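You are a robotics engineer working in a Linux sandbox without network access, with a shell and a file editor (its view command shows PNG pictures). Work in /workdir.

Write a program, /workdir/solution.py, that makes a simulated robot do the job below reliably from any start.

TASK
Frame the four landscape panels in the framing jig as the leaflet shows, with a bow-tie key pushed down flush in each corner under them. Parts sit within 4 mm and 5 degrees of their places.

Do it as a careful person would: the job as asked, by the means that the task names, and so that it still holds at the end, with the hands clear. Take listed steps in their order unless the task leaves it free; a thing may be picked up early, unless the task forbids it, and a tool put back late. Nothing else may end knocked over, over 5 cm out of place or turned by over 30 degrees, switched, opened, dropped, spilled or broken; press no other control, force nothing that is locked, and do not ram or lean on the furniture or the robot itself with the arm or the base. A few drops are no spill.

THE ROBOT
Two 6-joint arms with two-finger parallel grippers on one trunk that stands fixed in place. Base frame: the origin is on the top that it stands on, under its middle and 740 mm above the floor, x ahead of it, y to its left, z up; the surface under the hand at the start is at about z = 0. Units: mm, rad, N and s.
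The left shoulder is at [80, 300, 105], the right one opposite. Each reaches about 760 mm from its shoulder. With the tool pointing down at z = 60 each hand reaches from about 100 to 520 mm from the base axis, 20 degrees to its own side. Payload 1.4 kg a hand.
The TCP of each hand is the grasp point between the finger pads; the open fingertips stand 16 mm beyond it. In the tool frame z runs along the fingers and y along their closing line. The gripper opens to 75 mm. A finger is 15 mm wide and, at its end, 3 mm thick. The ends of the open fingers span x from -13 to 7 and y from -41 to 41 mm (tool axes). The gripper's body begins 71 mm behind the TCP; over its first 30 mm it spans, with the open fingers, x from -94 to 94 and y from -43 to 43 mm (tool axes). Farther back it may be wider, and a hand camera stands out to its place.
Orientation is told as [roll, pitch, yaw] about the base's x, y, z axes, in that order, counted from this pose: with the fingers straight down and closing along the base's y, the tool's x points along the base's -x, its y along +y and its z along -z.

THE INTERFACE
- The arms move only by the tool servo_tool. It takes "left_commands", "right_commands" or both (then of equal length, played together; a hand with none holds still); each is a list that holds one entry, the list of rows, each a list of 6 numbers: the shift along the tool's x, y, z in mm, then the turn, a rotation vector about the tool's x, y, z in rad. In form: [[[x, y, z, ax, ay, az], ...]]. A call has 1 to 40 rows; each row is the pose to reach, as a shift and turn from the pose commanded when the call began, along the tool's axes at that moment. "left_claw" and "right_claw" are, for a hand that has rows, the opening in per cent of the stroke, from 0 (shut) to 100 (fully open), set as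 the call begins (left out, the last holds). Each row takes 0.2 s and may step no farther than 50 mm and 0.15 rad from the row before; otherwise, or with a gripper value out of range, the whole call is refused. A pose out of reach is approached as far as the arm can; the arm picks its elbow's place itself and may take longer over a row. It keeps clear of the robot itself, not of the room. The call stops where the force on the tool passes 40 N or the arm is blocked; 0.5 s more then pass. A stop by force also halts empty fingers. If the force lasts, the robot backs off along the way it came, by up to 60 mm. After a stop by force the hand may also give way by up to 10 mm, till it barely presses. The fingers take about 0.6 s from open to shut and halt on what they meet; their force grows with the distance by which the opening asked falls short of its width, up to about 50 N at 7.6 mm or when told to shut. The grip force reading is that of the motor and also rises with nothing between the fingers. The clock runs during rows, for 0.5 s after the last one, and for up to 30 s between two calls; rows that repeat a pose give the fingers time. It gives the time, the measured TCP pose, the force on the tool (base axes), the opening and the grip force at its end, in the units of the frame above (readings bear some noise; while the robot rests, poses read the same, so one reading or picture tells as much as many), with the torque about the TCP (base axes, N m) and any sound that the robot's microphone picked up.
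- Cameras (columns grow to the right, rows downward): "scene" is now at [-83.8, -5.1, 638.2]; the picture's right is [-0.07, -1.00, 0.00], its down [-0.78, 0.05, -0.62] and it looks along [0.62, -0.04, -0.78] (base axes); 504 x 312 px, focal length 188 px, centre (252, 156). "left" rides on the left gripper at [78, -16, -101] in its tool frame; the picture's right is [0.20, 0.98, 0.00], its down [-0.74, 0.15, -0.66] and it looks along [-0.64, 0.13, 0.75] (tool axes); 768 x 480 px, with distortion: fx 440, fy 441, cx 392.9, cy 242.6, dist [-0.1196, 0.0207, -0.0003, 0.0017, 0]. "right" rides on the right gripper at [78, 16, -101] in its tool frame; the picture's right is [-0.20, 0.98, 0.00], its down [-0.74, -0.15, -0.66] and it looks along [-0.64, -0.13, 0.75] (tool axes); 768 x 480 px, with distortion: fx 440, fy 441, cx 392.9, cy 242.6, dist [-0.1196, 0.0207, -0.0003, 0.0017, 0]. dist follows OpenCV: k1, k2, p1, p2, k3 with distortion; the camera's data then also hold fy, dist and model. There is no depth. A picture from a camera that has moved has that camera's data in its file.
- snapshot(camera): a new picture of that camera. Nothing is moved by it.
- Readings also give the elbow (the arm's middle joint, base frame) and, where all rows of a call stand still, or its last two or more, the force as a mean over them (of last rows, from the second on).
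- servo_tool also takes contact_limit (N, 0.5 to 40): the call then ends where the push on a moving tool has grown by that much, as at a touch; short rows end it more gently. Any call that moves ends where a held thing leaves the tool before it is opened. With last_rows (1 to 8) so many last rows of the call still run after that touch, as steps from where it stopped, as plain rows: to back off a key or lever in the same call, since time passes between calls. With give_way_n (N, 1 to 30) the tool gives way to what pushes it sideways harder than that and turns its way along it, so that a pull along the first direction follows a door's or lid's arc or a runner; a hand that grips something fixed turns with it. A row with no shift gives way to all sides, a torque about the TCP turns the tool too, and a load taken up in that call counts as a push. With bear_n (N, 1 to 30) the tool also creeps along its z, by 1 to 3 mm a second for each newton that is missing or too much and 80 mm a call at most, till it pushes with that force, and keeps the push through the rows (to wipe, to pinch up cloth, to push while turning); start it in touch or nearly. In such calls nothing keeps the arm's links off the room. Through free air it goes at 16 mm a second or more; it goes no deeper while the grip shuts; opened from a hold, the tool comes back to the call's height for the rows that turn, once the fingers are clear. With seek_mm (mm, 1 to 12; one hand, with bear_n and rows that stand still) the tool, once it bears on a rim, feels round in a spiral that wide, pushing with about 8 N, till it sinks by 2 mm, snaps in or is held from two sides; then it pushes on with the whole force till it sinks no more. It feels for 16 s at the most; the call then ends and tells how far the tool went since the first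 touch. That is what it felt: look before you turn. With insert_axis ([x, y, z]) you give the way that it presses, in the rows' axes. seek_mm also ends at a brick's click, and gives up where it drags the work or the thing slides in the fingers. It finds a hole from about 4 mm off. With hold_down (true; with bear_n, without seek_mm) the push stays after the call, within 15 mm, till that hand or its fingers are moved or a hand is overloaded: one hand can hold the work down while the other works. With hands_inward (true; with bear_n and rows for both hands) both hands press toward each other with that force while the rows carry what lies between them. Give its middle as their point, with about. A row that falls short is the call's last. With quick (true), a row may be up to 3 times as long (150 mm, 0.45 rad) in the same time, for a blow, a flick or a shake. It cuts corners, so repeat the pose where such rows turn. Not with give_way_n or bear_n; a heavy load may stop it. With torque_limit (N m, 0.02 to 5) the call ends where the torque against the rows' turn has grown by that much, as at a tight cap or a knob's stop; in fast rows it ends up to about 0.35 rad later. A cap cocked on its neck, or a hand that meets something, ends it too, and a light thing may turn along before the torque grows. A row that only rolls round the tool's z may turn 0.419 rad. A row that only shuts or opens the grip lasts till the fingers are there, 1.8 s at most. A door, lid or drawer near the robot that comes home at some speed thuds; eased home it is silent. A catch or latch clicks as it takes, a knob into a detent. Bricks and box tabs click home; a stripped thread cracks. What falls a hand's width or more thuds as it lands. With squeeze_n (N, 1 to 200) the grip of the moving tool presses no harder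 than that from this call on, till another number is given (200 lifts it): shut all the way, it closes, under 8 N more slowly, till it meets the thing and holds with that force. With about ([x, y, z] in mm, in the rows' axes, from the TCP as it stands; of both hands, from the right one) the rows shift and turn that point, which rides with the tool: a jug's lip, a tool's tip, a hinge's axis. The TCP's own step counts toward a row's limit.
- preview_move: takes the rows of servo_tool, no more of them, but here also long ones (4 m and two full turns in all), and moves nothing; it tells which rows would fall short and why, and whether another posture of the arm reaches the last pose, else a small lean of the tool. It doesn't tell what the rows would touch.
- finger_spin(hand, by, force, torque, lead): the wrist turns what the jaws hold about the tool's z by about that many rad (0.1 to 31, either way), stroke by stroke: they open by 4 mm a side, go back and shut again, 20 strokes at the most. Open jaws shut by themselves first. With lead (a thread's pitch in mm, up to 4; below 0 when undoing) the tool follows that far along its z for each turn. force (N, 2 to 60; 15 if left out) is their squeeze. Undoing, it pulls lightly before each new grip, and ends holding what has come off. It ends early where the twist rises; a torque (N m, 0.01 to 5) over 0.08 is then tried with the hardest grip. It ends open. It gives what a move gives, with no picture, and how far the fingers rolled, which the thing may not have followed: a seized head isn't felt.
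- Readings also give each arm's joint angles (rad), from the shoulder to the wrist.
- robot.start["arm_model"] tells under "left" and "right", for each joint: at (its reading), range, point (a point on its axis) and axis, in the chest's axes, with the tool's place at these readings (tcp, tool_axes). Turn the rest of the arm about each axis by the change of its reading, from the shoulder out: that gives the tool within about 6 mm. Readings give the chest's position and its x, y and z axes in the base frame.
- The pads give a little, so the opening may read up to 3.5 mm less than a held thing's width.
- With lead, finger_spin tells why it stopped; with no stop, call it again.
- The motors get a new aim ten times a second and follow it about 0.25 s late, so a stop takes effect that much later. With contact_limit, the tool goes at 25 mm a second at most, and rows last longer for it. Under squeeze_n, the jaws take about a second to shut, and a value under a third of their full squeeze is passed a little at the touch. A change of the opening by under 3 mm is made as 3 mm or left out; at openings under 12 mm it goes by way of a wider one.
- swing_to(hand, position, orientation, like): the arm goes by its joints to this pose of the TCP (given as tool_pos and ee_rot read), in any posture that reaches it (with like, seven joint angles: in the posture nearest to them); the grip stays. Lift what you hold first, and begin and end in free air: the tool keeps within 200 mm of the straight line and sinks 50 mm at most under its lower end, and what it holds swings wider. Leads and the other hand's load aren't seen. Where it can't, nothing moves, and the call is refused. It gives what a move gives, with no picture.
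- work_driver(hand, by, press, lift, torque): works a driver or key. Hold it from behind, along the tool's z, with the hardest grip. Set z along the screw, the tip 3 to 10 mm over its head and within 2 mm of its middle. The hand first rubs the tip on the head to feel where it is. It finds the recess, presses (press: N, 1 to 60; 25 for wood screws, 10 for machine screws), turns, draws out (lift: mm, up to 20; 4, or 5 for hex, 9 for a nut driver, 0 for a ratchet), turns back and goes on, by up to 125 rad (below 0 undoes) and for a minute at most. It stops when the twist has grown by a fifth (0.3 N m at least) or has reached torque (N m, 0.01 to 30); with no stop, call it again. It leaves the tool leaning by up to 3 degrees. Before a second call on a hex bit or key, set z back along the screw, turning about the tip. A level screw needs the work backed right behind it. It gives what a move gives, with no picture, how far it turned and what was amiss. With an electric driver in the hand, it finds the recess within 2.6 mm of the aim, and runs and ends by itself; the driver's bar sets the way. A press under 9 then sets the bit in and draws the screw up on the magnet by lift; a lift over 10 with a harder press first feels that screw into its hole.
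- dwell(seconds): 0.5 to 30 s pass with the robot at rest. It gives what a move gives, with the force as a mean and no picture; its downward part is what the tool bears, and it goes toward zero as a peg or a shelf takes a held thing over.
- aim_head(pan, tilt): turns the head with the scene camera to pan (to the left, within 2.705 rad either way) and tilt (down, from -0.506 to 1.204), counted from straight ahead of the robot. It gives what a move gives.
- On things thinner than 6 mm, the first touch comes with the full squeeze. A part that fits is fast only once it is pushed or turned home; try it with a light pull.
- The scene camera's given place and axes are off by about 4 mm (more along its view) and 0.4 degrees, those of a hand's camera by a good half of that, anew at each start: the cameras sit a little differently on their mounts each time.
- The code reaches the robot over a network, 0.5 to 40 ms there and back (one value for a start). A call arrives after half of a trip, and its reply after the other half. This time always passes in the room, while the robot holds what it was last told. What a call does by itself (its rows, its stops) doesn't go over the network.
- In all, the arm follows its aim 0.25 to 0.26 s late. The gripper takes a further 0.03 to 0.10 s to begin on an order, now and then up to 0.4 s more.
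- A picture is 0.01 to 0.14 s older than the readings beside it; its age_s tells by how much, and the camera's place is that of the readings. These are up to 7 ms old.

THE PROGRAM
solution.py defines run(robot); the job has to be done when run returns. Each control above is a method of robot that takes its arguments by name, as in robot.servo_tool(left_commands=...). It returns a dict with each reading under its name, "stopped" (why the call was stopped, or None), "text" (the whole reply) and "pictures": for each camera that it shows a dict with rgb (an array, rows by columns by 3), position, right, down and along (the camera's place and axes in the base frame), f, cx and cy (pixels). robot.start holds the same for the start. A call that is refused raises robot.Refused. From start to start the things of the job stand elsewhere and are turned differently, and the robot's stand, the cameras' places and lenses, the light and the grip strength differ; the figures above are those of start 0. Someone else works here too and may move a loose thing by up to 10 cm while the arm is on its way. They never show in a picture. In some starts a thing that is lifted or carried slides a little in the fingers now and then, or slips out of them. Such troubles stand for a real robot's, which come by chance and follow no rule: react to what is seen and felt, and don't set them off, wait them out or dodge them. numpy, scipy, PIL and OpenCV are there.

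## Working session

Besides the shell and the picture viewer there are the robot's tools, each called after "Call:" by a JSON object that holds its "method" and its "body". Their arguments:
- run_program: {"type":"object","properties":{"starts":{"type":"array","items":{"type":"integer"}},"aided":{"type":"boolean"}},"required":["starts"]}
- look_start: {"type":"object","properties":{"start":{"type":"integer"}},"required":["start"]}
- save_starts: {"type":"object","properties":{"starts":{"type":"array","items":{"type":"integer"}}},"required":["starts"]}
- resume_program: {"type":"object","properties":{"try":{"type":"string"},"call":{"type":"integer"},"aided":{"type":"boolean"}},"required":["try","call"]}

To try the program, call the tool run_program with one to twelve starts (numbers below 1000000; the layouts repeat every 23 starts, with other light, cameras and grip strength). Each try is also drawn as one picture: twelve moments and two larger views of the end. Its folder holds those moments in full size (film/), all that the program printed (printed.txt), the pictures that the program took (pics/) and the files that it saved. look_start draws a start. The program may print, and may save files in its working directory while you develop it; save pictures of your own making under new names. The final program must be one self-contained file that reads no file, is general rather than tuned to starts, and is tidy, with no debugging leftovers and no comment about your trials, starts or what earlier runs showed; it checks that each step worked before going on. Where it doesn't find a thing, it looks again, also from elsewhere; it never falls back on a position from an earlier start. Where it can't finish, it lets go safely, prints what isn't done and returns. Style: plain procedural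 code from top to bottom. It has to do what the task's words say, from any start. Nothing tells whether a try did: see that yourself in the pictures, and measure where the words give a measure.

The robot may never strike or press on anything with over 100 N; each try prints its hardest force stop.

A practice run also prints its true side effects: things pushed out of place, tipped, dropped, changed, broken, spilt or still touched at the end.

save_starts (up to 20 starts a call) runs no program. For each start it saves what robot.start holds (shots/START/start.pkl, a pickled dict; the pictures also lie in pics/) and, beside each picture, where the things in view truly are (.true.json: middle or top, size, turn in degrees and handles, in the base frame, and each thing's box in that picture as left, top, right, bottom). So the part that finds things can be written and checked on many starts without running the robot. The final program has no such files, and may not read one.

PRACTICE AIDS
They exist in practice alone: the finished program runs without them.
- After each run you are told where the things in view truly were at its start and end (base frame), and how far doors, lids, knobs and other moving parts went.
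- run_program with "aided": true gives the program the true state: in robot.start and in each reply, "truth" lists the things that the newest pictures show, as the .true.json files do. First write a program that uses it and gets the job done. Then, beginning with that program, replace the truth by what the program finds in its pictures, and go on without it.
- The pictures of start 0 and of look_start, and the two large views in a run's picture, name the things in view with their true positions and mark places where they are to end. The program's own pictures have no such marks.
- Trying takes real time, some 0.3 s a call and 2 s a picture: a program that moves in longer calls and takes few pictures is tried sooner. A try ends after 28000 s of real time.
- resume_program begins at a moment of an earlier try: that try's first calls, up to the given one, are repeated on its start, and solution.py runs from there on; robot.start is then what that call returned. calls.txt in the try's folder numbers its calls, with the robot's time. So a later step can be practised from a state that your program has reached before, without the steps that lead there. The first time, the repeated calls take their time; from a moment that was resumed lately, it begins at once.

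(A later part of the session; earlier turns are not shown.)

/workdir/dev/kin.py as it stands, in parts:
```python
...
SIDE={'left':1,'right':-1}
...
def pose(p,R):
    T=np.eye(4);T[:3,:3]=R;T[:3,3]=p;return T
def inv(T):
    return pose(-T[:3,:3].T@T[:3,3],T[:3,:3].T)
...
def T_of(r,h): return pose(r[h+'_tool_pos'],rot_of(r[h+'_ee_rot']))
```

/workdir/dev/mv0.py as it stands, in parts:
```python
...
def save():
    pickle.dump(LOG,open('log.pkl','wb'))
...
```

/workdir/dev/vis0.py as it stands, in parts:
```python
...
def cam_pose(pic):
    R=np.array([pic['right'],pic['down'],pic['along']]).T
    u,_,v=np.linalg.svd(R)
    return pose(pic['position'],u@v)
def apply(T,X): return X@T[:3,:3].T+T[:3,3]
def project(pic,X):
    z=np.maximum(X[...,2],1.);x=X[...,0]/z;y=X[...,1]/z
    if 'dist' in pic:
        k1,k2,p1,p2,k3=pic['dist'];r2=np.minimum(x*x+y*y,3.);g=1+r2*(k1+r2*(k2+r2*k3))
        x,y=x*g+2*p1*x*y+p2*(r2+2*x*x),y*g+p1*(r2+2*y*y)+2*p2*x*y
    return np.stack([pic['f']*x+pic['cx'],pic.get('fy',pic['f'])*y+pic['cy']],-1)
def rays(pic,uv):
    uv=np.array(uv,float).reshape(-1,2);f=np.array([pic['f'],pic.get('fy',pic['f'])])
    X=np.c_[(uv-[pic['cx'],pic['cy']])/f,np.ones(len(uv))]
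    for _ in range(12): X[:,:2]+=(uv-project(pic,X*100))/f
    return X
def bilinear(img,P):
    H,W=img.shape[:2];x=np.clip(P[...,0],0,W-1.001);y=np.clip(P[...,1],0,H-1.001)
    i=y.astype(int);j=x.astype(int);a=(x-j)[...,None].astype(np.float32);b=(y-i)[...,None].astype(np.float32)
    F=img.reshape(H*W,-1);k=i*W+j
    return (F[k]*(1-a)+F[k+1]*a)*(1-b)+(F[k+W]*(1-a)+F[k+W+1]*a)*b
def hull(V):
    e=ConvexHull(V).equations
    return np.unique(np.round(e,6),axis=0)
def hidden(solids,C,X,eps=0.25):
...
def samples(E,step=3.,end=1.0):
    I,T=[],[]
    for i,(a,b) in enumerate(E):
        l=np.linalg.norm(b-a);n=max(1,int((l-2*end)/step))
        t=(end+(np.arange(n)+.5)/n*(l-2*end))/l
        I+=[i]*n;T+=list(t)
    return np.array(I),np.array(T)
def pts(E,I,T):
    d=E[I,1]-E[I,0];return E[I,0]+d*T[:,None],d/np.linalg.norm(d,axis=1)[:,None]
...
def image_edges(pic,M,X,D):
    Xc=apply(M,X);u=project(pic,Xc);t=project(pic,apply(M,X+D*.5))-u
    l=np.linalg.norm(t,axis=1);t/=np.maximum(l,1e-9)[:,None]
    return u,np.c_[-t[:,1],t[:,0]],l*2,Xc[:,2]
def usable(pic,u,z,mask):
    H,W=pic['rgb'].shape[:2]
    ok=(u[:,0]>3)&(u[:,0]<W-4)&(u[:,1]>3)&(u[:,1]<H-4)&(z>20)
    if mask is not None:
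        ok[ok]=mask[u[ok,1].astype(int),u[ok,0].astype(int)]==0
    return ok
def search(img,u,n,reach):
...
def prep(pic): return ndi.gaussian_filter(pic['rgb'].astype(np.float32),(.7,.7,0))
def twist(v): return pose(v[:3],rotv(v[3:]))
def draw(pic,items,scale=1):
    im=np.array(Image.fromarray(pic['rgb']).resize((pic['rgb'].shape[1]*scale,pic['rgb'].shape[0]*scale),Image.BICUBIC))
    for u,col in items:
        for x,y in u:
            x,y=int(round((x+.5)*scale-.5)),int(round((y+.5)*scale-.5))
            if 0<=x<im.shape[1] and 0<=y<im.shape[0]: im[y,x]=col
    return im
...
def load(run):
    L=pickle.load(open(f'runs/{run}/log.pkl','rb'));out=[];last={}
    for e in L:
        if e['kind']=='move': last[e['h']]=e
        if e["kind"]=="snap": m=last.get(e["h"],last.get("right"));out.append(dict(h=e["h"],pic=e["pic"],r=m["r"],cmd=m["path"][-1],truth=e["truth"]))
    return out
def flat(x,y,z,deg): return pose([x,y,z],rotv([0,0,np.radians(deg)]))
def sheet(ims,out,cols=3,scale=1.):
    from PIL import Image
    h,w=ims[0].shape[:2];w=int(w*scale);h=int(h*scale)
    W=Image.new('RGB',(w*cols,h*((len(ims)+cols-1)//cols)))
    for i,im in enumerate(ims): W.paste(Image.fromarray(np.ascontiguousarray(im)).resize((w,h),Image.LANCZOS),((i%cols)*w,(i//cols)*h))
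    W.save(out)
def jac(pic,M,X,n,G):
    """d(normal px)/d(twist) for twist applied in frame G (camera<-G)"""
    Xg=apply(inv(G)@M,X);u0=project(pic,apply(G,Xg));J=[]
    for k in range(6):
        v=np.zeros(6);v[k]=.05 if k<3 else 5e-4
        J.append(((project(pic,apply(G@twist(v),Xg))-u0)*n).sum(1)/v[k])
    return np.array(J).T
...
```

View /workdir/pics/m1.png

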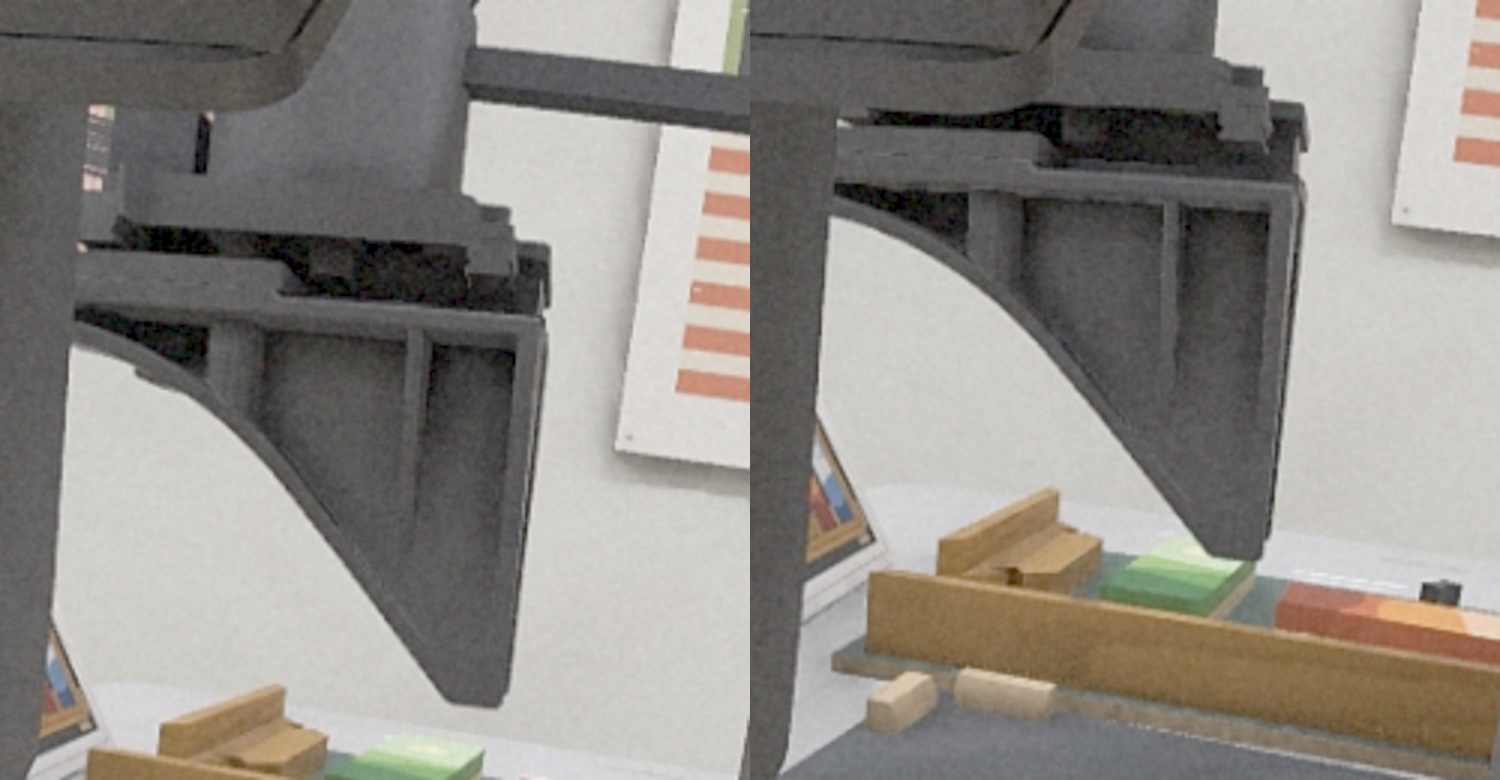

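View /workdir/pics/m2.png

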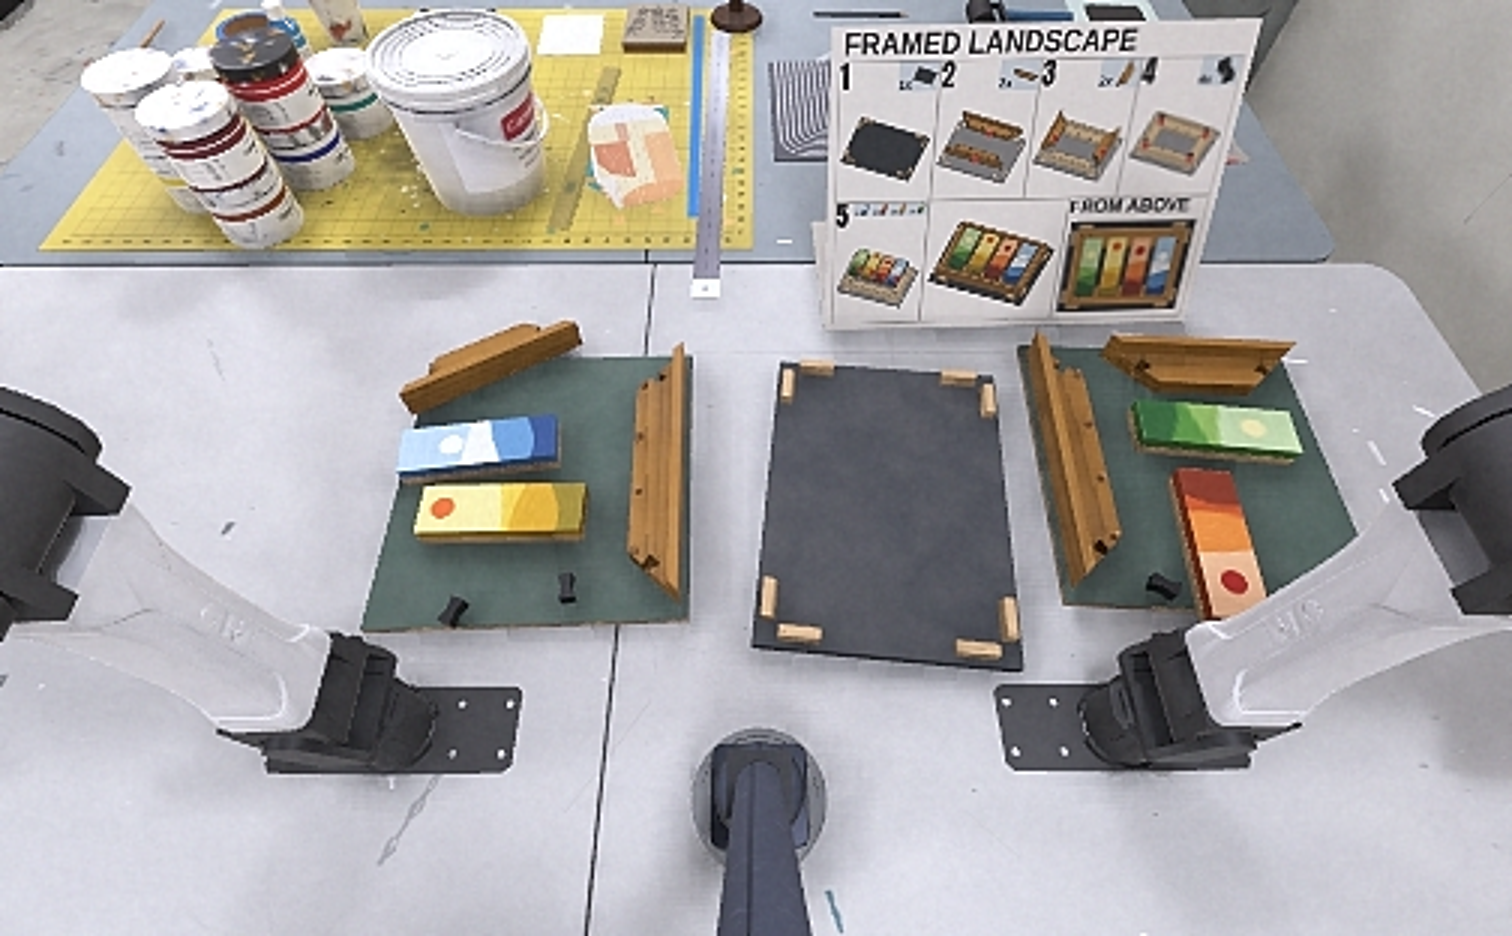

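```bash
cd /workdir; python3 - <<'E'
from PIL import Image,ImageDraw
W=Image.new('RGB',(1536,960))
for i,f in enumerate(['009_start0/pics/004_left','009_start0/pics/013_left','009_start6/pics/018_right','009_start6/pics/022_right']):
    import glob,os
    p='runs/'+f+'.png'
    if not os.path.exists(p): print(p,os.listdir(os.path.dirname(p))[:40]);continue
    W.paste(Image.open(p).point(lambda v:255*(v/255)**.6),((i%2)*768,(i//2)*480))
W.save('pics/m1.png')
E
python3 -c "
import json;t=json.load(open('/workdir/shots/11/pics/000_scene.true.json'));print(json.dumps(t)[:2500])"; cat runs/009_start0/pics/004_left.json
```

```text
{"time_s": 0.0, "things": [{"name": "framing jig", "centre": [276.0, -126.0, 13.0], "size": [324.0, 234.0, 26.0], "yaw": 174.0, "tilt": 0, "foot_top_z": [0.0, 26.0], "box": [230, 98, 321, 199]}, {"name": "long frame rail", "centre": [306.0, 98.0, 27.0], "size": [286.0, 48.0, 36.0], "yaw": 2.0, "tilt": 0, "foot_top_z": [9.0, 45.0], "box": [183, 101, 208, 189]}, {"name": "short frame rail", "centre": [447.0, 291.0, 27.0], "size": [196.0, 48.0, 36.0], "yaw": -59.0, "tilt": 0, "foot_top_z": [9.0, 45.0], "box": [98, 98, 162, 138]}, {"name": "bow-tie key", "centre": [178.0, 172.0, 16.0], "size": [24.0, 14.0, 15.0], "yaw": 11.0, "tilt": 0, "foot_top_z": [9.0, 24.0], "box": [164, 183, 172, 195]}, {"name": "bow-tie key", "centre": [156.0, 269.0, 16.0], "size": [24.0, 14.0, 15.0], "yaw": -22.0, "tilt": 0, "foot_top_z": [9.0, 24.0], "box": [124, 197, 135, 208]}, {"name": "long frame rail", "centre": [319.0, -318.0, 27.0], "size": [286.0, 48.0, 36.0], "yaw": 177.0, "tilt": 0, "foot_top_z": [9.0, 45.0], "box": [311, 83, 347, 164]}, {"name": "short frame rail", "centre": [428.0, -478.0, 27.0], "size": [196.0, 48.0, 36.0], "yaw": 87.0, "tilt": 0, "foot_top_z":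 [9.0, 45.0], "box": [334, 76, 394, 98]}, {"name": "bow-tie key", "centre": [178.0, -365.0, 16.0], "size": [24.0, 14.0, 15.0], "yaw": 58.0, "tilt": 0, "foot_top_z": [9.0, 24.0], "box": [356, 155, 367, 164]}, {"name": "bow-tie key", "centre": [203.0, -557.0, 16.0], "size": [24.0, 14.0, 15.0], "yaw": -128.0, "tilt": 0, "foot_top_z": [9.0, 24.0]}, {"name": "green landscape panel", "centre": [345.0, -463.0, 21.0], "size": [50.0, 152.0, 24.0], "yaw": 174.0, "tilt": 0, "foot_top_z": [9.0, 33.0], "box": [344, 99, 399, 118]}, {"name": "yellow landscape panel", "centre": [253.0, 240.0, 21.0], "size": [50.0, 152.0, 24.0], "yaw": 1.0, "tilt": 0, "foot_top_z": [9.0, 33.0], "box": [111, 153, 172, 181]}, {"name": "orange landscape panel", "centre": [216.0, -424.0, 21.0], "size": [50.0, 152.0, 24.0], "yaw": 84.0, "tilt": 0, "foot_top_z": [9.0, 33.0], "box": [359, 121, 390, 164]}, {"name": "blue landscape panel", "centre": [327.0, 277.0, 21.0], "size": [50.0, 152.0, 24.0], "yaw": 7.0, "tilt": 0, "foot_top_z": [9.0, 33.0], "box": [101, 131, 160, 162]}, {"name": "moulding board", "centre": [302.0, 212.0, 5.0], "size": [290.0, 310.0, 9.0], "yaw": -88.0, "tilt": 0, "foot_top_z": [0.0, 9.0], "box": [100, 105, 211, 212]}, {"name": "picture board", "centre": [312.0, -431.0, 5.0], "size": [290.0, 310.0, 9.0], "yaw": -93.0, "tilt": 0, "foot
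{"position": [77.2, 454.1, 230.4], "right": [-0.9795, -0.2015, -0.0002], "down": [-0.1533, 0.7444, 0.6499], "along": [-0.1308, 0.6366, -0.7599], "f": 440.0, "cx": 392.9, "cy": 242.6, "fy": 441.0, "dist": [-0.1196, 0.0207, -0.0003, 0.0017, 0], "model": "radial", "age_s": 0.04}
```

View /workdir/pics/m1.png

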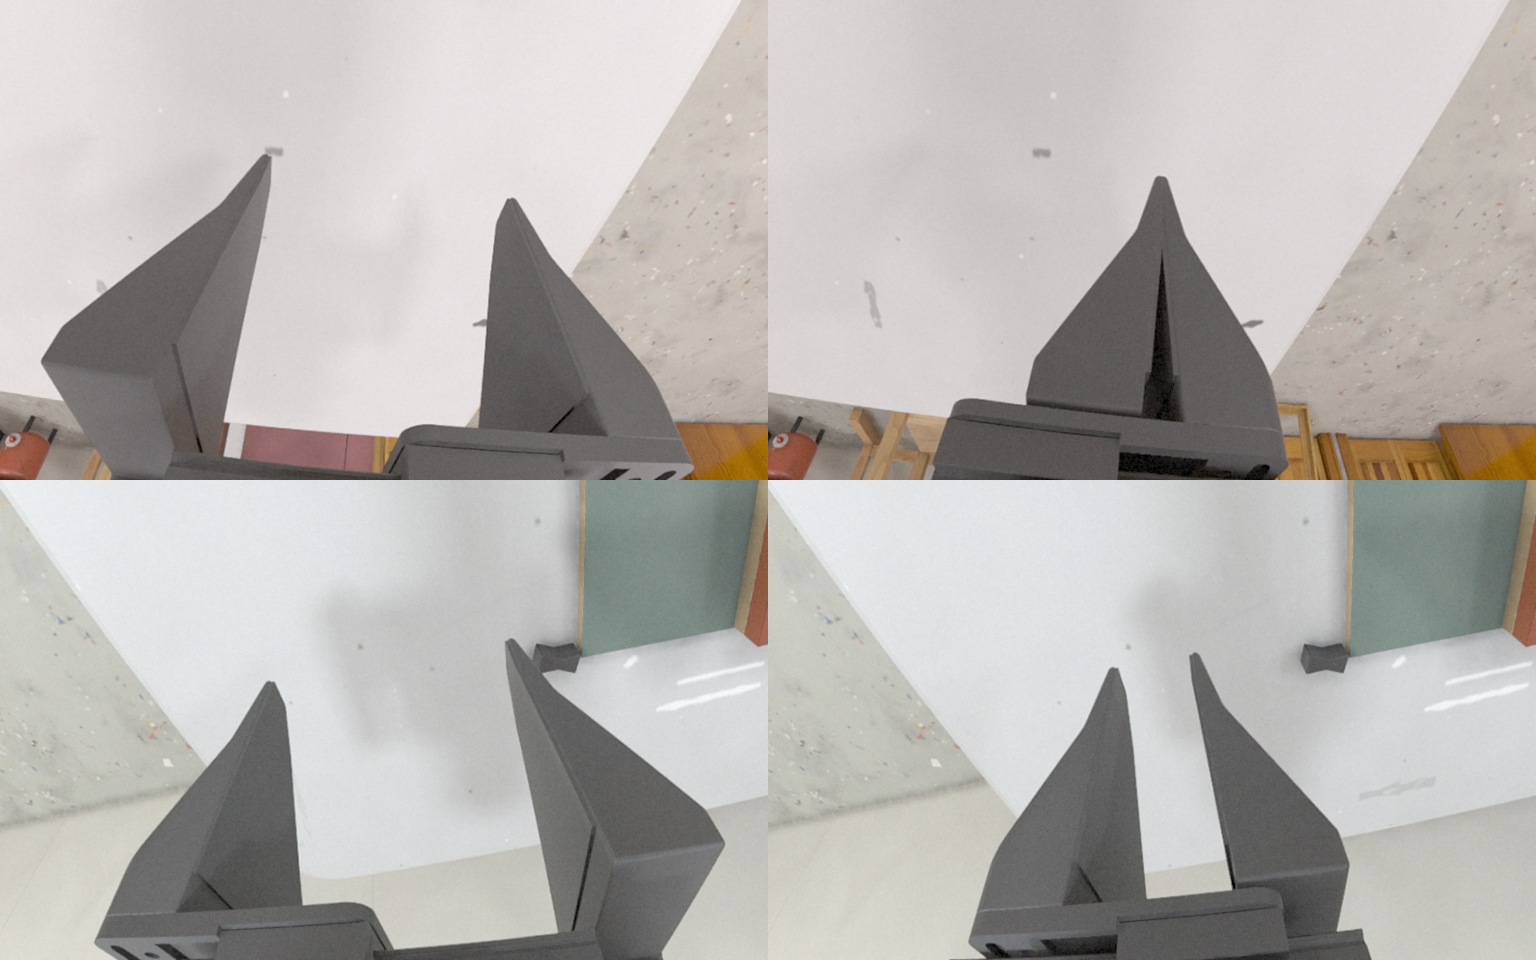

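```bash
cd /workdir; cat > dev/f1.py <<'E'
from vis0 import *
from scipy.optimize import least_squares
obs=[]
for run in ('009_start0','009_start6','009_start11'):
    L=load(run);st=pickle.load(open(f'runs/{run}/log.pkl','rb'))[0]['r']
    for o in L[:10]:
        h=o['h'];o['w']=o['r'][h+'_grip_width'];o['g']=(run,h)
        o['mount']=inv(T_of(o['r'],h))@cam_pose(o['pic']);obs.append(o)
    for o in (L[0],L[5]): print(run,o['h'],o['w'],o['mount'][:3].round(4).tolist())
def back(o,uv,ax,val):
    d=rays(o['pic'],uv)@o['mount'][:3,:3].T;c=o['mount'][:3,3]
    return c+d*((val-c[ax])/d[:,ax])[:,None]
print([o['w'] for o in obs[:10]])
print(back(obs[4],[(392,177),(369,234),(418,238),(266,358),(260,400),(503,372),(394,252)],0,7))
print(back(obs[0],[(268,155),(222,205),(62,327),(42,360),(152,378),(174,345),(512,199),(552,258),(652,378)],0,7))
print(back(obs[0],[(271,160),(268,200),(225,423)],1,-37.5),back(obs[0],[(507,200),(496,225),(480,425)],1,37.5))
pickle.dump(obs,open('dev/fobs.pkl','wb'))
E
PYTHONPATH=dev python3 dev/f1.py
```

```text
009_start0 left 75.0 [[0.2033, -0.7382, -0.6432, 77.4822], [0.9791, 0.1546, 0.132, -15.7376], [0.002, -0.6566, 0.7542, -100.8068]]
009_start0 right 75.0 [[-0.2033, -0.7383, -0.6431, 77.7367], [0.9791, -0.1548, -0.1318, 17.0306], [-0.0023, -0.6565, 0.7543, -99.5241]]
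009_start6 left 75.0 [[0.2035, -0.7377, -0.6437, 78.6227], [0.9791, 0.1533, 0.1338, -15.5712], [-0.0, -0.6575, 0.7534, -100.4637]]
009_start6 right 75.0 [[-0.202, -0.7391, -0.6425, 78.8916], [0.9794, -0.1515, -0.1337, 16.7944], [0.0015, -0.6563, 0.7545, -99.994]]
009_start11 left 75.0 [[0.2036, -0.739, -0.6422, 78.982], [0.979, 0.1526, 0.1348, -16.0368], [-0.0017, -0.6562, 0.7546, -100.4188]]
009_start11 right 75.0 [[-0.2017, -0.7386, -0.6432, 79.0247], [0.9794, -0.1509, -0.1338, 15.8813], [0.0017, -0.657, 0.7539, -99.9489]]
[75.0, 44.9, 23.0, 11.1, 0.0, 75.0, 44.9, 23.0, 11.1, 0.0]
[[  7.     -1.27   11.921]
 [  7.     -7.043 -16.159]
 [  7.      5.649 -14.669]
 [  7.    -24.398 -55.344]
 [  7.    -23.744 -63.686]
 [  7.     21.685 -52.175]
 [  7.     -0.644 -21.411]]
[[  7.    -38.901  12.139]
 [  7.    -44.59  -14.201]
 [  7.    -62.262 -55.679]
 [  7.    -62.103 -62.779]
 [  7.    -42.778 -62.679]
 [  7.    -41.44  -55.602]
 [  7.     36.884  11.653]
 [  7.     43.091 -14.112]
 [  7.     57.807 -50.219]]
[[  6.952 -37.5     9.802]
 [ -5.765 -37.5     7.347]
 [-40.319 -37.5   -47.096]] [[  3.476  37.5    16.116]
 [ -7.007  37.5    15.85 ]
 [-45.57   37.5   -36.799]]
```

```bash
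cd /workdir; cat > dev/f2.py <<'E'
from vis0 import *
obs=pickle.load(open('dev/fobs.pkl','rb'))
P=dict(z0=15,z1=-14,z2=-55,z3=-63,f0=5,f1=7,f2=7,b0=-6,b1=-27,b2=-57,o0=1.5,o1=6.5,o2=24,i0=0,i1=0.2,i2=3,ib2=0.)
def model(p,w):
    E=[];S=[]
    for s in(1,-1):
        lv=[[(p['f0'],p['i0'],p['z0']),(p['f0'],p['o0'],p['z0']),(p['b0'],p['o0'],p['z0']),(p['b0'],p['i0'],p['z0'])],
            [(p['f1'],p['i1'],p['z1']),(p['f1'],p['o1'],p['z1']),(p['b1'],2+p['i1'],p['z1']),(p['b1'],p['i1'],p['z1'])],
            [(p['f2'],p['i2'],p['z2']),(p['f2'],p['o2'],p['z2']),(p['b2'],2+p['i2'],p['z2']),(p['b2'],p['i2'],p['z2'])]]
        lv=np.array(lv,float);lv[...,1]=s*(lv[...,1]+w/2)
        E+=[(lv[0,0],lv[0,1]),(lv[0,0],lv[0,3])]+[(lv[k,j],lv[k+1,j]) for k in(0,1) for j in(0,1,3)]
        S+=[lv[:2].reshape(-1,3),lv[1:].reshape(-1,3)]
    return np.array(E),S
NOM={}
for h in SIDE:
    s=SIDE[h];R=np.array([[.2028*s,-.7385,-.6430],[.9792,.1530*s,.1332*s],[0,-.6566,.7542]]);u,_,v=np.linalg.svd(R);NOM[h]=pose([78.3,-16*s,-100.3],u@v)
G=sorted({o['g'] for o in obs});M={g:inv(NOM[g[1]]) for g in G};X6={g:np.zeros(6) for g in G}
for o in obs: o['img']=prep(o['pic'])
mask=np.zeros((480,768),int);mask[385:]=1
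def Mof(g): return twist(X6[g])@inv(NOM[g[1]])
for it,reach in enumerate([24,20,14,10,8,6,4,4,3,3,3,2,2,2]):
    free=[] if it<3 else 'z0 z1 f0 f1 f2 b0 b1 b2 o0 o1 o2 i0 i1 i2'.split()
    N=len(free)+6*len(G);H=np.zeros((N,N));b=np.zeros(N);rs=[]
    H[:len(free),:len(free)]+=np.eye(len(free))*.05
    for gi,g in enumerate(G):
        sl=slice(len(free)+6*gi,len(free)+6*gi+6);pr=np.array([1/2.**2]*3+[1/.015**2]*3)*4
        H[sl,sl]+=np.diag(pr);b[sl]-=pr*X6[g]
    for o in obs:
        pic=o['pic'];Mo=Mof(o['g']);E,S=model(P,o['w']);I,T=samples(E,1.,.5);X,D=pts(E,I,T)
        u,n,l,z=image_edges(pic,Mo,X,D);ok=usable(pic,u,z,mask)&~hidden([hull(v) for v in S],inv(Mo)[:3,3],X,.1)
        X,u,n,I,T=X[ok],u[ok],n[ok],I[ok],T[ok]
        # silhouette only
        hl=[hull(v) for v in S];C=inv(Mo)[:3,3];side=[]
        for sg in(1,-1):
            far=apply(inv(Mo),rays(pic,u+sg*2.5*n)*400);side.append(hidden(hl,C,far,0))
        ok=side[0]!=side[1];X,u,n,I,T=X[ok],u[ok],n[ok],I[ok],T[ok];o['u']=u
        off,g=search(o['img'].mean(2,keepdims=True)/6,u,n,reach)
        J=jac(pic,Mo,X,n,np.eye(4))
        K=np.array([((project(pic,apply(Mo,pts(model({**P,k:P[k]+.05},o['w'])[0],I,T)[0]))-u)*n).sum(1)/.05 for k in free]).reshape(len(free),len(u)).T
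        w=np.clip((g-2)/3,0,1)/(1+(off/(reach*.3))**2);A=np.zeros((len(u),N));A[:,:len(free)]=K;gi=G.index(o['g']);A[:,len(free)+6*gi:len(free)+6*gi+6]=J
        H+=(A.T*w)@A;b+=(A.T*w)@off;rs.append(np.sqrt((w*off**2).sum()/w.sum()))
    d=np.linalg.solve(H,b)
    for k,x in zip(free,d):P[k]+=x
    for gi,g in enumerate(G):X6[g]+=d[len(free)+6*gi:len(free)+6*gi+6]
    print(it,np.mean(rs).round(2))
print({k:round(float(v),2) for k,v in P.items()})
for g in G: print(g,X6[g][:3],np.degrees(X6[g][3:]),'TCP shift in cam',apply(Mof(g),np.zeros(3))-apply(inv(NOM[g[1]]),np.zeros(3)))
sheet([draw(o['pic'],[(o['u'],(255,0,0))]) for o in (obs[0],obs[4],obs[17],obs[25])],'pics/m1.png',2)
E
PYTHONPATH=dev python3 dev/f2.py
```

```text
0 4.56
1 1.85
2 1.31
3 1.2
4 0.95
5 0.92
6 0.88
7 0.89
8 0.81
9 0.76
10 0.69
11 0.29
12 0.29
13 0.3
{'z0': 14.04, 'z1': -12.65, 'z2': -55.0, 'z3': -63.0, 'f0': 6.11, 'f1': 6.16, 'f2': 6.42, 'b0': -5.82, 'b1': -29.37, 'b2': -65.54, 'o0': 2.85, 'o1': 7.59, 'o2': 25.15, 'i0': -0.15, 'i1': 0.73, 'i2': 3.4, 'ib2': 0.0}
('009_start0', 'left') [-0.92  -0.542  0.389] [ 0.152 -0.008  0.054] TCP shift in cam [-0.932 -0.881  0.374]
('009_start0', 'right') [-0.298 -0.2    0.695] [ 0.384 -0.097  0.163] TCP shift in cam [-0.497 -1.059  0.655]
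('009_start11', 'left') [ 2.031  1.556 -2.402] [ 0.261 -0.102 -0.272] TCP shift in cam [ 1.775  0.974 -2.429]
('009_start11', 'right') [ 2.465 -1.761 -6.297] [0.084 0.15  0.032] TCP shift in cam [ 2.803 -1.949 -6.306]
('009_start6', 'left') [-0.578  0.49   4.314] [ 0.028  0.245 -0.21 ] TCP shift in cam [-0.05   0.427  4.311]
('009_start6', 'right') [-1.205  0.385  3.232] [ 0.221 -0.163  0.021] TCP shift in cam [-1.566 -0.11   3.21 ]
```

View /workdir/pics/m1.png

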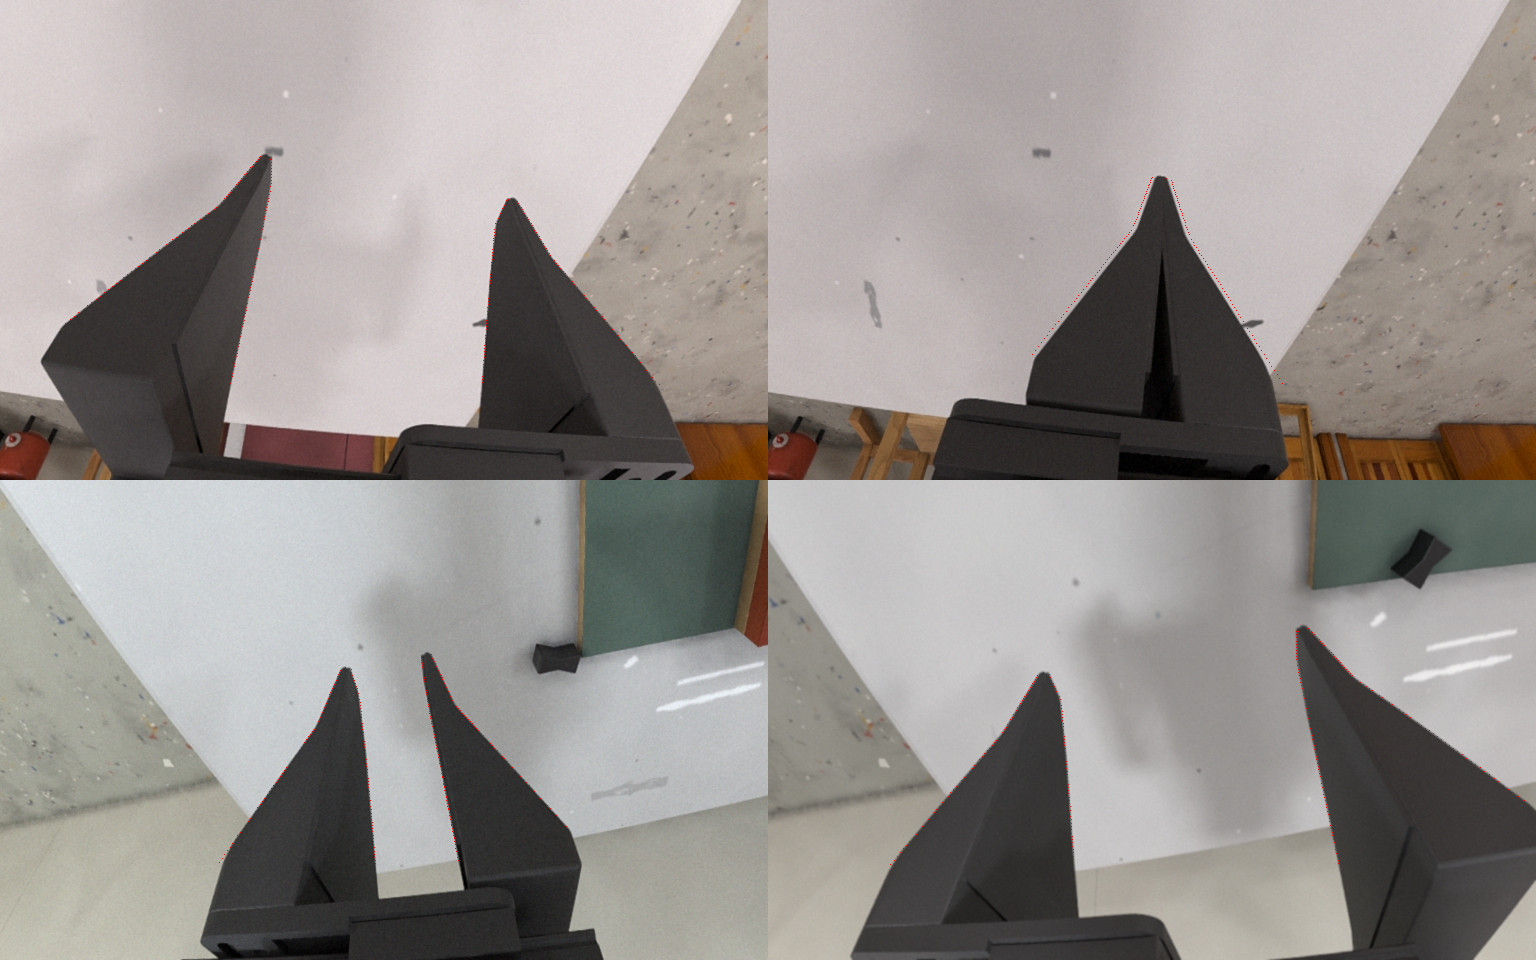

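```bash
cd /workdir; cat > dev/c1.py <<'E'
from vis0 import *
import json,collections
rows=[];ims=[]
for s in range(23):
    st=pickle.load(open(f'shots/{s}/start.pkl','rb'))
    pic=st['pictures']['scene'];tr=json.load(open(f'shots/{s}/pics/000_scene.true.json'))['things'];C=inv(cam_pose(pic))
    row=[]
    for c in('green','yellow','orange','blue'):
        t=[t for t in tr if t['name'].startswith(c)]
        if not t: row.append(np.zeros((60,170,3)));continue
        t=t[0];T=flat(*t['centre'],t['yaw'])
        g=np.stack(np.meshgrid(np.arange(-85,85),np.arange(-30,30)),-1)[...,::-1]
        X=np.concatenate([g,np.full(g.shape[:2]+(1,),12)],-1).astype(float)
        row.append(bilinear(pic['rgb'].astype(np.float32),project(pic,apply(C@T,X))))
    ims.append(np.hstack(row))
ims.append(ims[0]*0)
Image.fromarray(np.hstack([np.vstack(ims[:12]),np.vstack(ims[12:])]).astype(np.uint8)).save('pics/m1.png')
sheet([pickle.load(open(f'shots/{s}/start.pkl','rb'))['pictures'][h]['rgb'][::-1,::-1] for s,h in [(1,'left'),(2,'right'),(5,'left'),(8,'right'),(9,'left'),(13,'right'),(14,'left'),(16,'right'),(17,'left'),(19,'right'),(20,'left'),(21,'right')]],'pics/m2.png',4,.5)
E
PYTHONPATH=dev python3 dev/c1.py
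```

```text
(no output)
```

View /workdir/pics/m1.png

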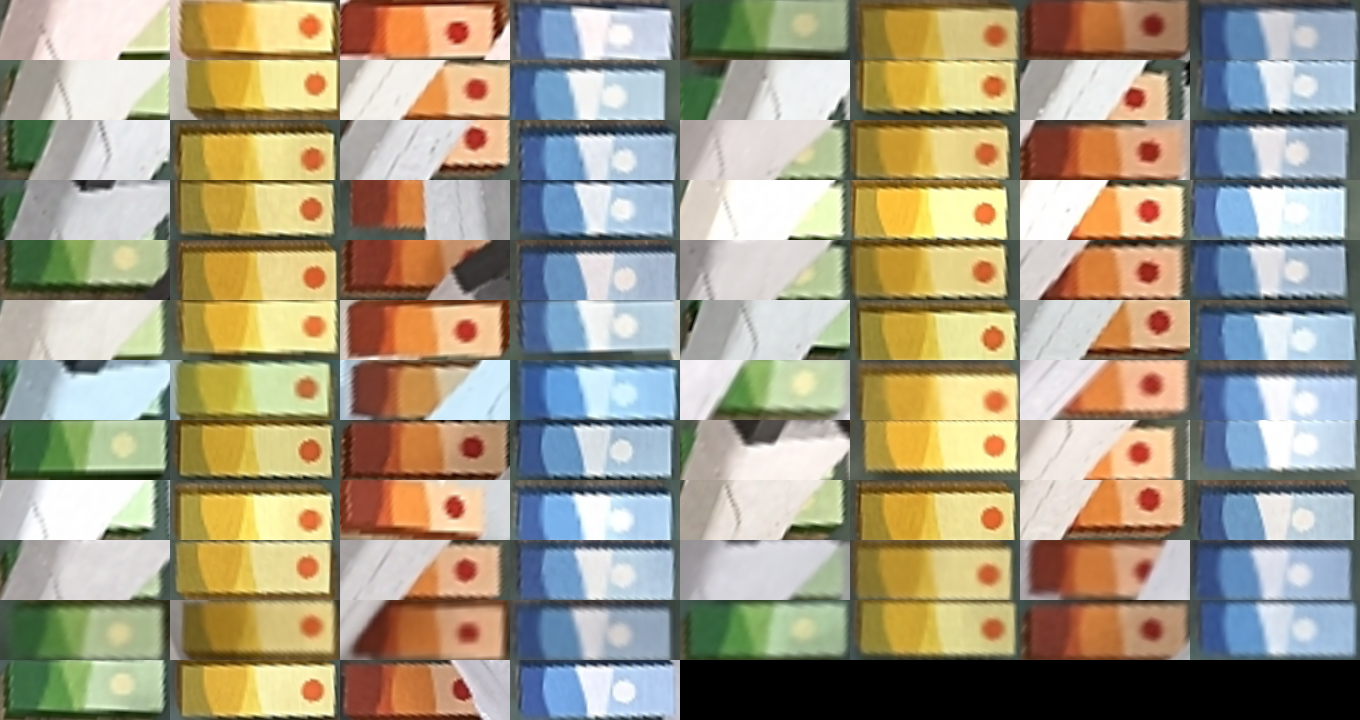

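View /workdir/pics/m2.png

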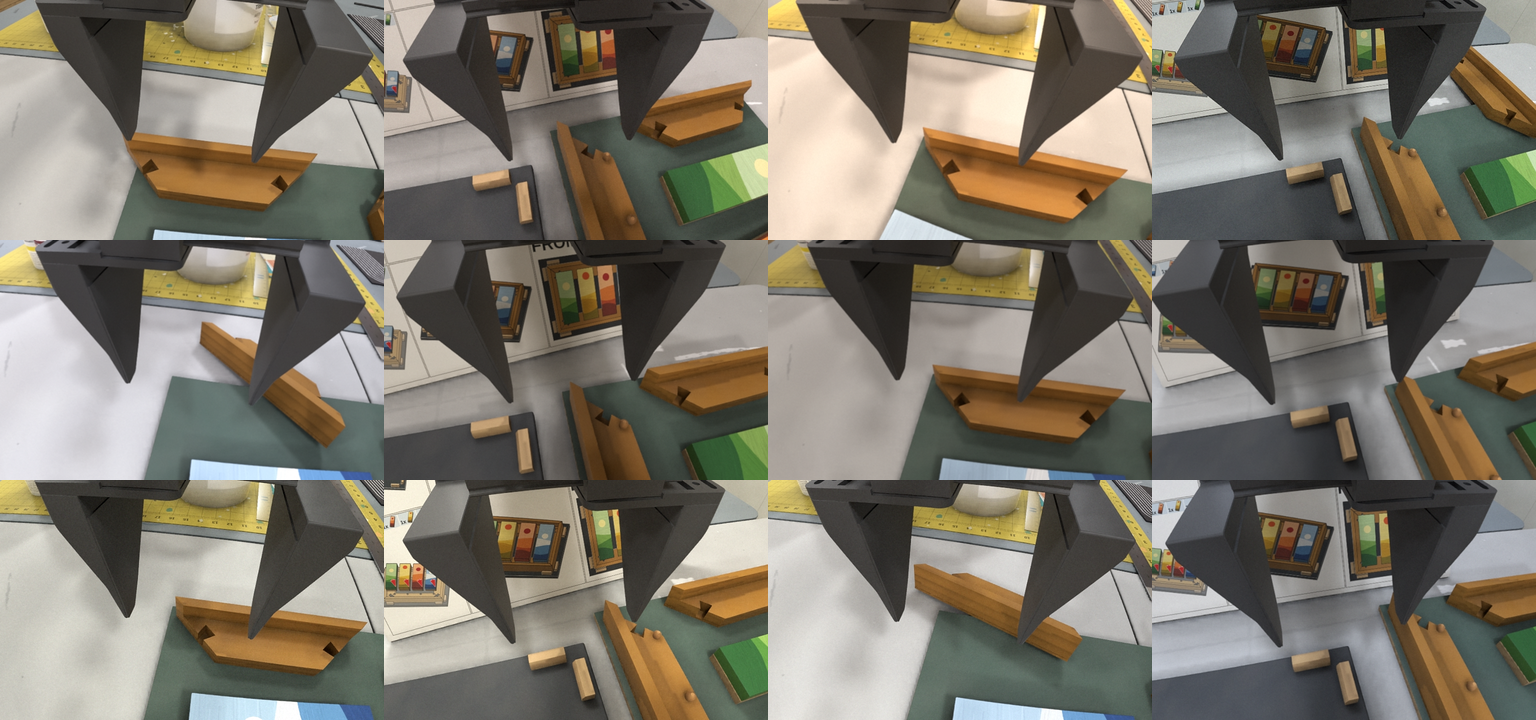

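```bash
cd /workdir; cat > dev/c2.py <<'E'
from vis0 import *
import json,collections
def white(rgb):
    p=rgb[::4,::4].reshape(-1,3).astype(float);l=np.log(p+8);ok=(np.ptp(l,axis=1)<.3)&(p.max(1)<250)
    p=p[ok];return np.median(p[p.sum(1)>np.percentile(p.sum(1),60)],0)
D=collections.defaultdict(list)
for s in range(23):
    st=pickle.load(open(f'shots/{s}/start.pkl','rb'))
    pic=st['pictures']['scene'];tr=json.load(open(f'shots/{s}/pics/000_scene.true.json'))['things'];C=inv(cam_pose(pic))
    w=white(pic['rgb']);img=pic['rgb'].astype(np.float32)*(200/w).astype(np.float32)
    if s<8: print(s,w,[white(st['pictures'][h]['rgb']) for h in SIDE])
    for t in tr:
        n=t['name'].split()[0];T=flat(*t['centre'],t['yaw'])
        if n in('green','orange') and s not in(4,7,10,11,12,22):continue
        if n in('green','yellow','orange','blue'):
            g=np.stack(np.meshgrid(np.arange(-76,77),np.arange(-25,26)),-1)[...,::-1]
            X=np.concatenate([g,np.full(g.shape[:2]+(1,),12)],-1).astype(float)
            D[n].append(bilinear(img,project(pic,apply(C@T,X))))
        X={'framing':[[0,0,1],[50,30,1]],'long':[[0,0,-2],[40,0,-2]],'bow-tie':[[0,0,2]],'moulding':[[-130,0,4],[130,0,4],[0,135,4]]}.get(n)
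        if X: D[n]+=list(bilinear(img,project(pic,apply(C@T,np.array(X,float)))))
for n in D:
    a=np.array(D[n])
    if a.ndim==2: print(n,np.percentile(a,[15,50,85],axis=0).round().tolist())
    else:
        m=np.median(a,0);print(n,[(y,m[15:36,y+76].mean(0).round().astype(int).tolist()) for y in range(-68,70,17)]);D[n]=m
Image.fromarray(np.vstack([D[n] for n in('green','yellow','orange','blue')]).clip(0,255).astype(np.uint8)).resize((612,816)).save('pics/m1.png')
L=load('005_start3');print(len(L),[ (i,o['h'][0]) for i,o in enumerate(L)])
sheet([o['pic']['rgb'][::-1,::-1] for o in L[8:33]][:24],'pics/m2.png',6,.33)
E
PYTHONPATH=dev python3 dev/c2.py
```

```text
0 [232. 212. 207.] [array([186., 180., 179.]), array([176., 175., 174.])]
1 [222. 218. 209.] [array([199., 195., 188.]), array([165., 156., 144.])]
2 [202. 202. 201.] [array([206., 199., 203.]), array([174., 165., 158.])]
3 [191. 193. 195.] [array([168., 173., 175.]), array([152., 151., 146.])]
4 [197. 189. 185.] [array([199., 190., 186.]), array([191., 189., 186.])]
5 [218. 214. 204.] [array([240., 219., 199.]), array([208., 197., 181.])]
6 [183. 208. 222.] [array([221., 214., 206.]), array([148., 148., 145.])]
7 [189. 191. 190.] [array([183., 180., 173.]), array([186., 187., 193.])]
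framing [[74.0, 75.0, 76.0], [79.0, 81.0, 83.0], [139.0, 134.0, 126.0]]
long [[123.0, 87.0, 44.0], [142.0, 101.0, 56.0], [153.0, 111.0, 63.0]]
bow-tie [[31.0, 33.0, 31.0], [48.0, 49.0, 48.0], [75.0, 81.0, 78.0]]
yellow [(-68, [152, 132, 55]), (-51, [184, 152, 54]), (-34, [209, 165, 52]), (-17, [211, 168, 54]), (0, [227, 207, 105]), (17, [233, 223, 155]), (34, [232, 222, 155]), (51, [212, 126, 69]), (68, [229, 213, 143])]
blue [(-68, [64, 90, 142]), (-51, [102, 146, 195]), (-34, [108, 156, 205]), (-17, [147, 179, 213]), (0, [228, 233, 239]), (17, [211, 222, 231]), (34, [207, 223, 233]), (51, [172, 198, 222]), (68, [170, 195, 220])]
moulding [[72.0, 81.0, 53.0], [87.0, 93.0, 76.0], [168.0, 126.0, 86.0]]
green [(-68, [57, 99, 59]), (-51, [55, 101, 59]), (-34, [87, 141, 70]), (-17, [110, 156, 77]), (0, [146, 180, 108]), (17, [187, 209, 163]), (34, [215, 218, 166]), (51, [187, 204, 158]), (68, [180, 201, 158])]
orange [(-68, [128, 61, 46]), (-51, [126, 57, 43]), (-34, [164, 75, 47]), (-17, [207, 124, 61]), (0, [197, 117, 55]), (17, [195, 139, 91]), (34, [183, 122, 93]), (51, [141, 69, 57]), (68, [186, 147, 110])]
37 [(0, 'r'), (1, 'r'), (2, 'r'), (3, 'r'), (4, 'r'), (5, 'r'), (6, 'r'), (7, 'r'), (8, 'r'), (9, 'r'), (10, 'r'), (11, 'r'), (12, 'r'), (13, 'r'), (14, 'r'), (15, 'r'), (16, 'l'), (17, 'l'), (18, 'l'), (19, 'l'), (20, 'l'), (21, 'l'), (22, 'l'), (23, 'l'), (24, 'l'), (25, 'l'), (26, 'l'), (27, 'l'), (28, 'l'), (29, 'l'), (30, 'l'), (31, 'l'), (32, 'l'), (33, 'l'), (34, 'l'), (35, 'l'), (36, 'l')]
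```

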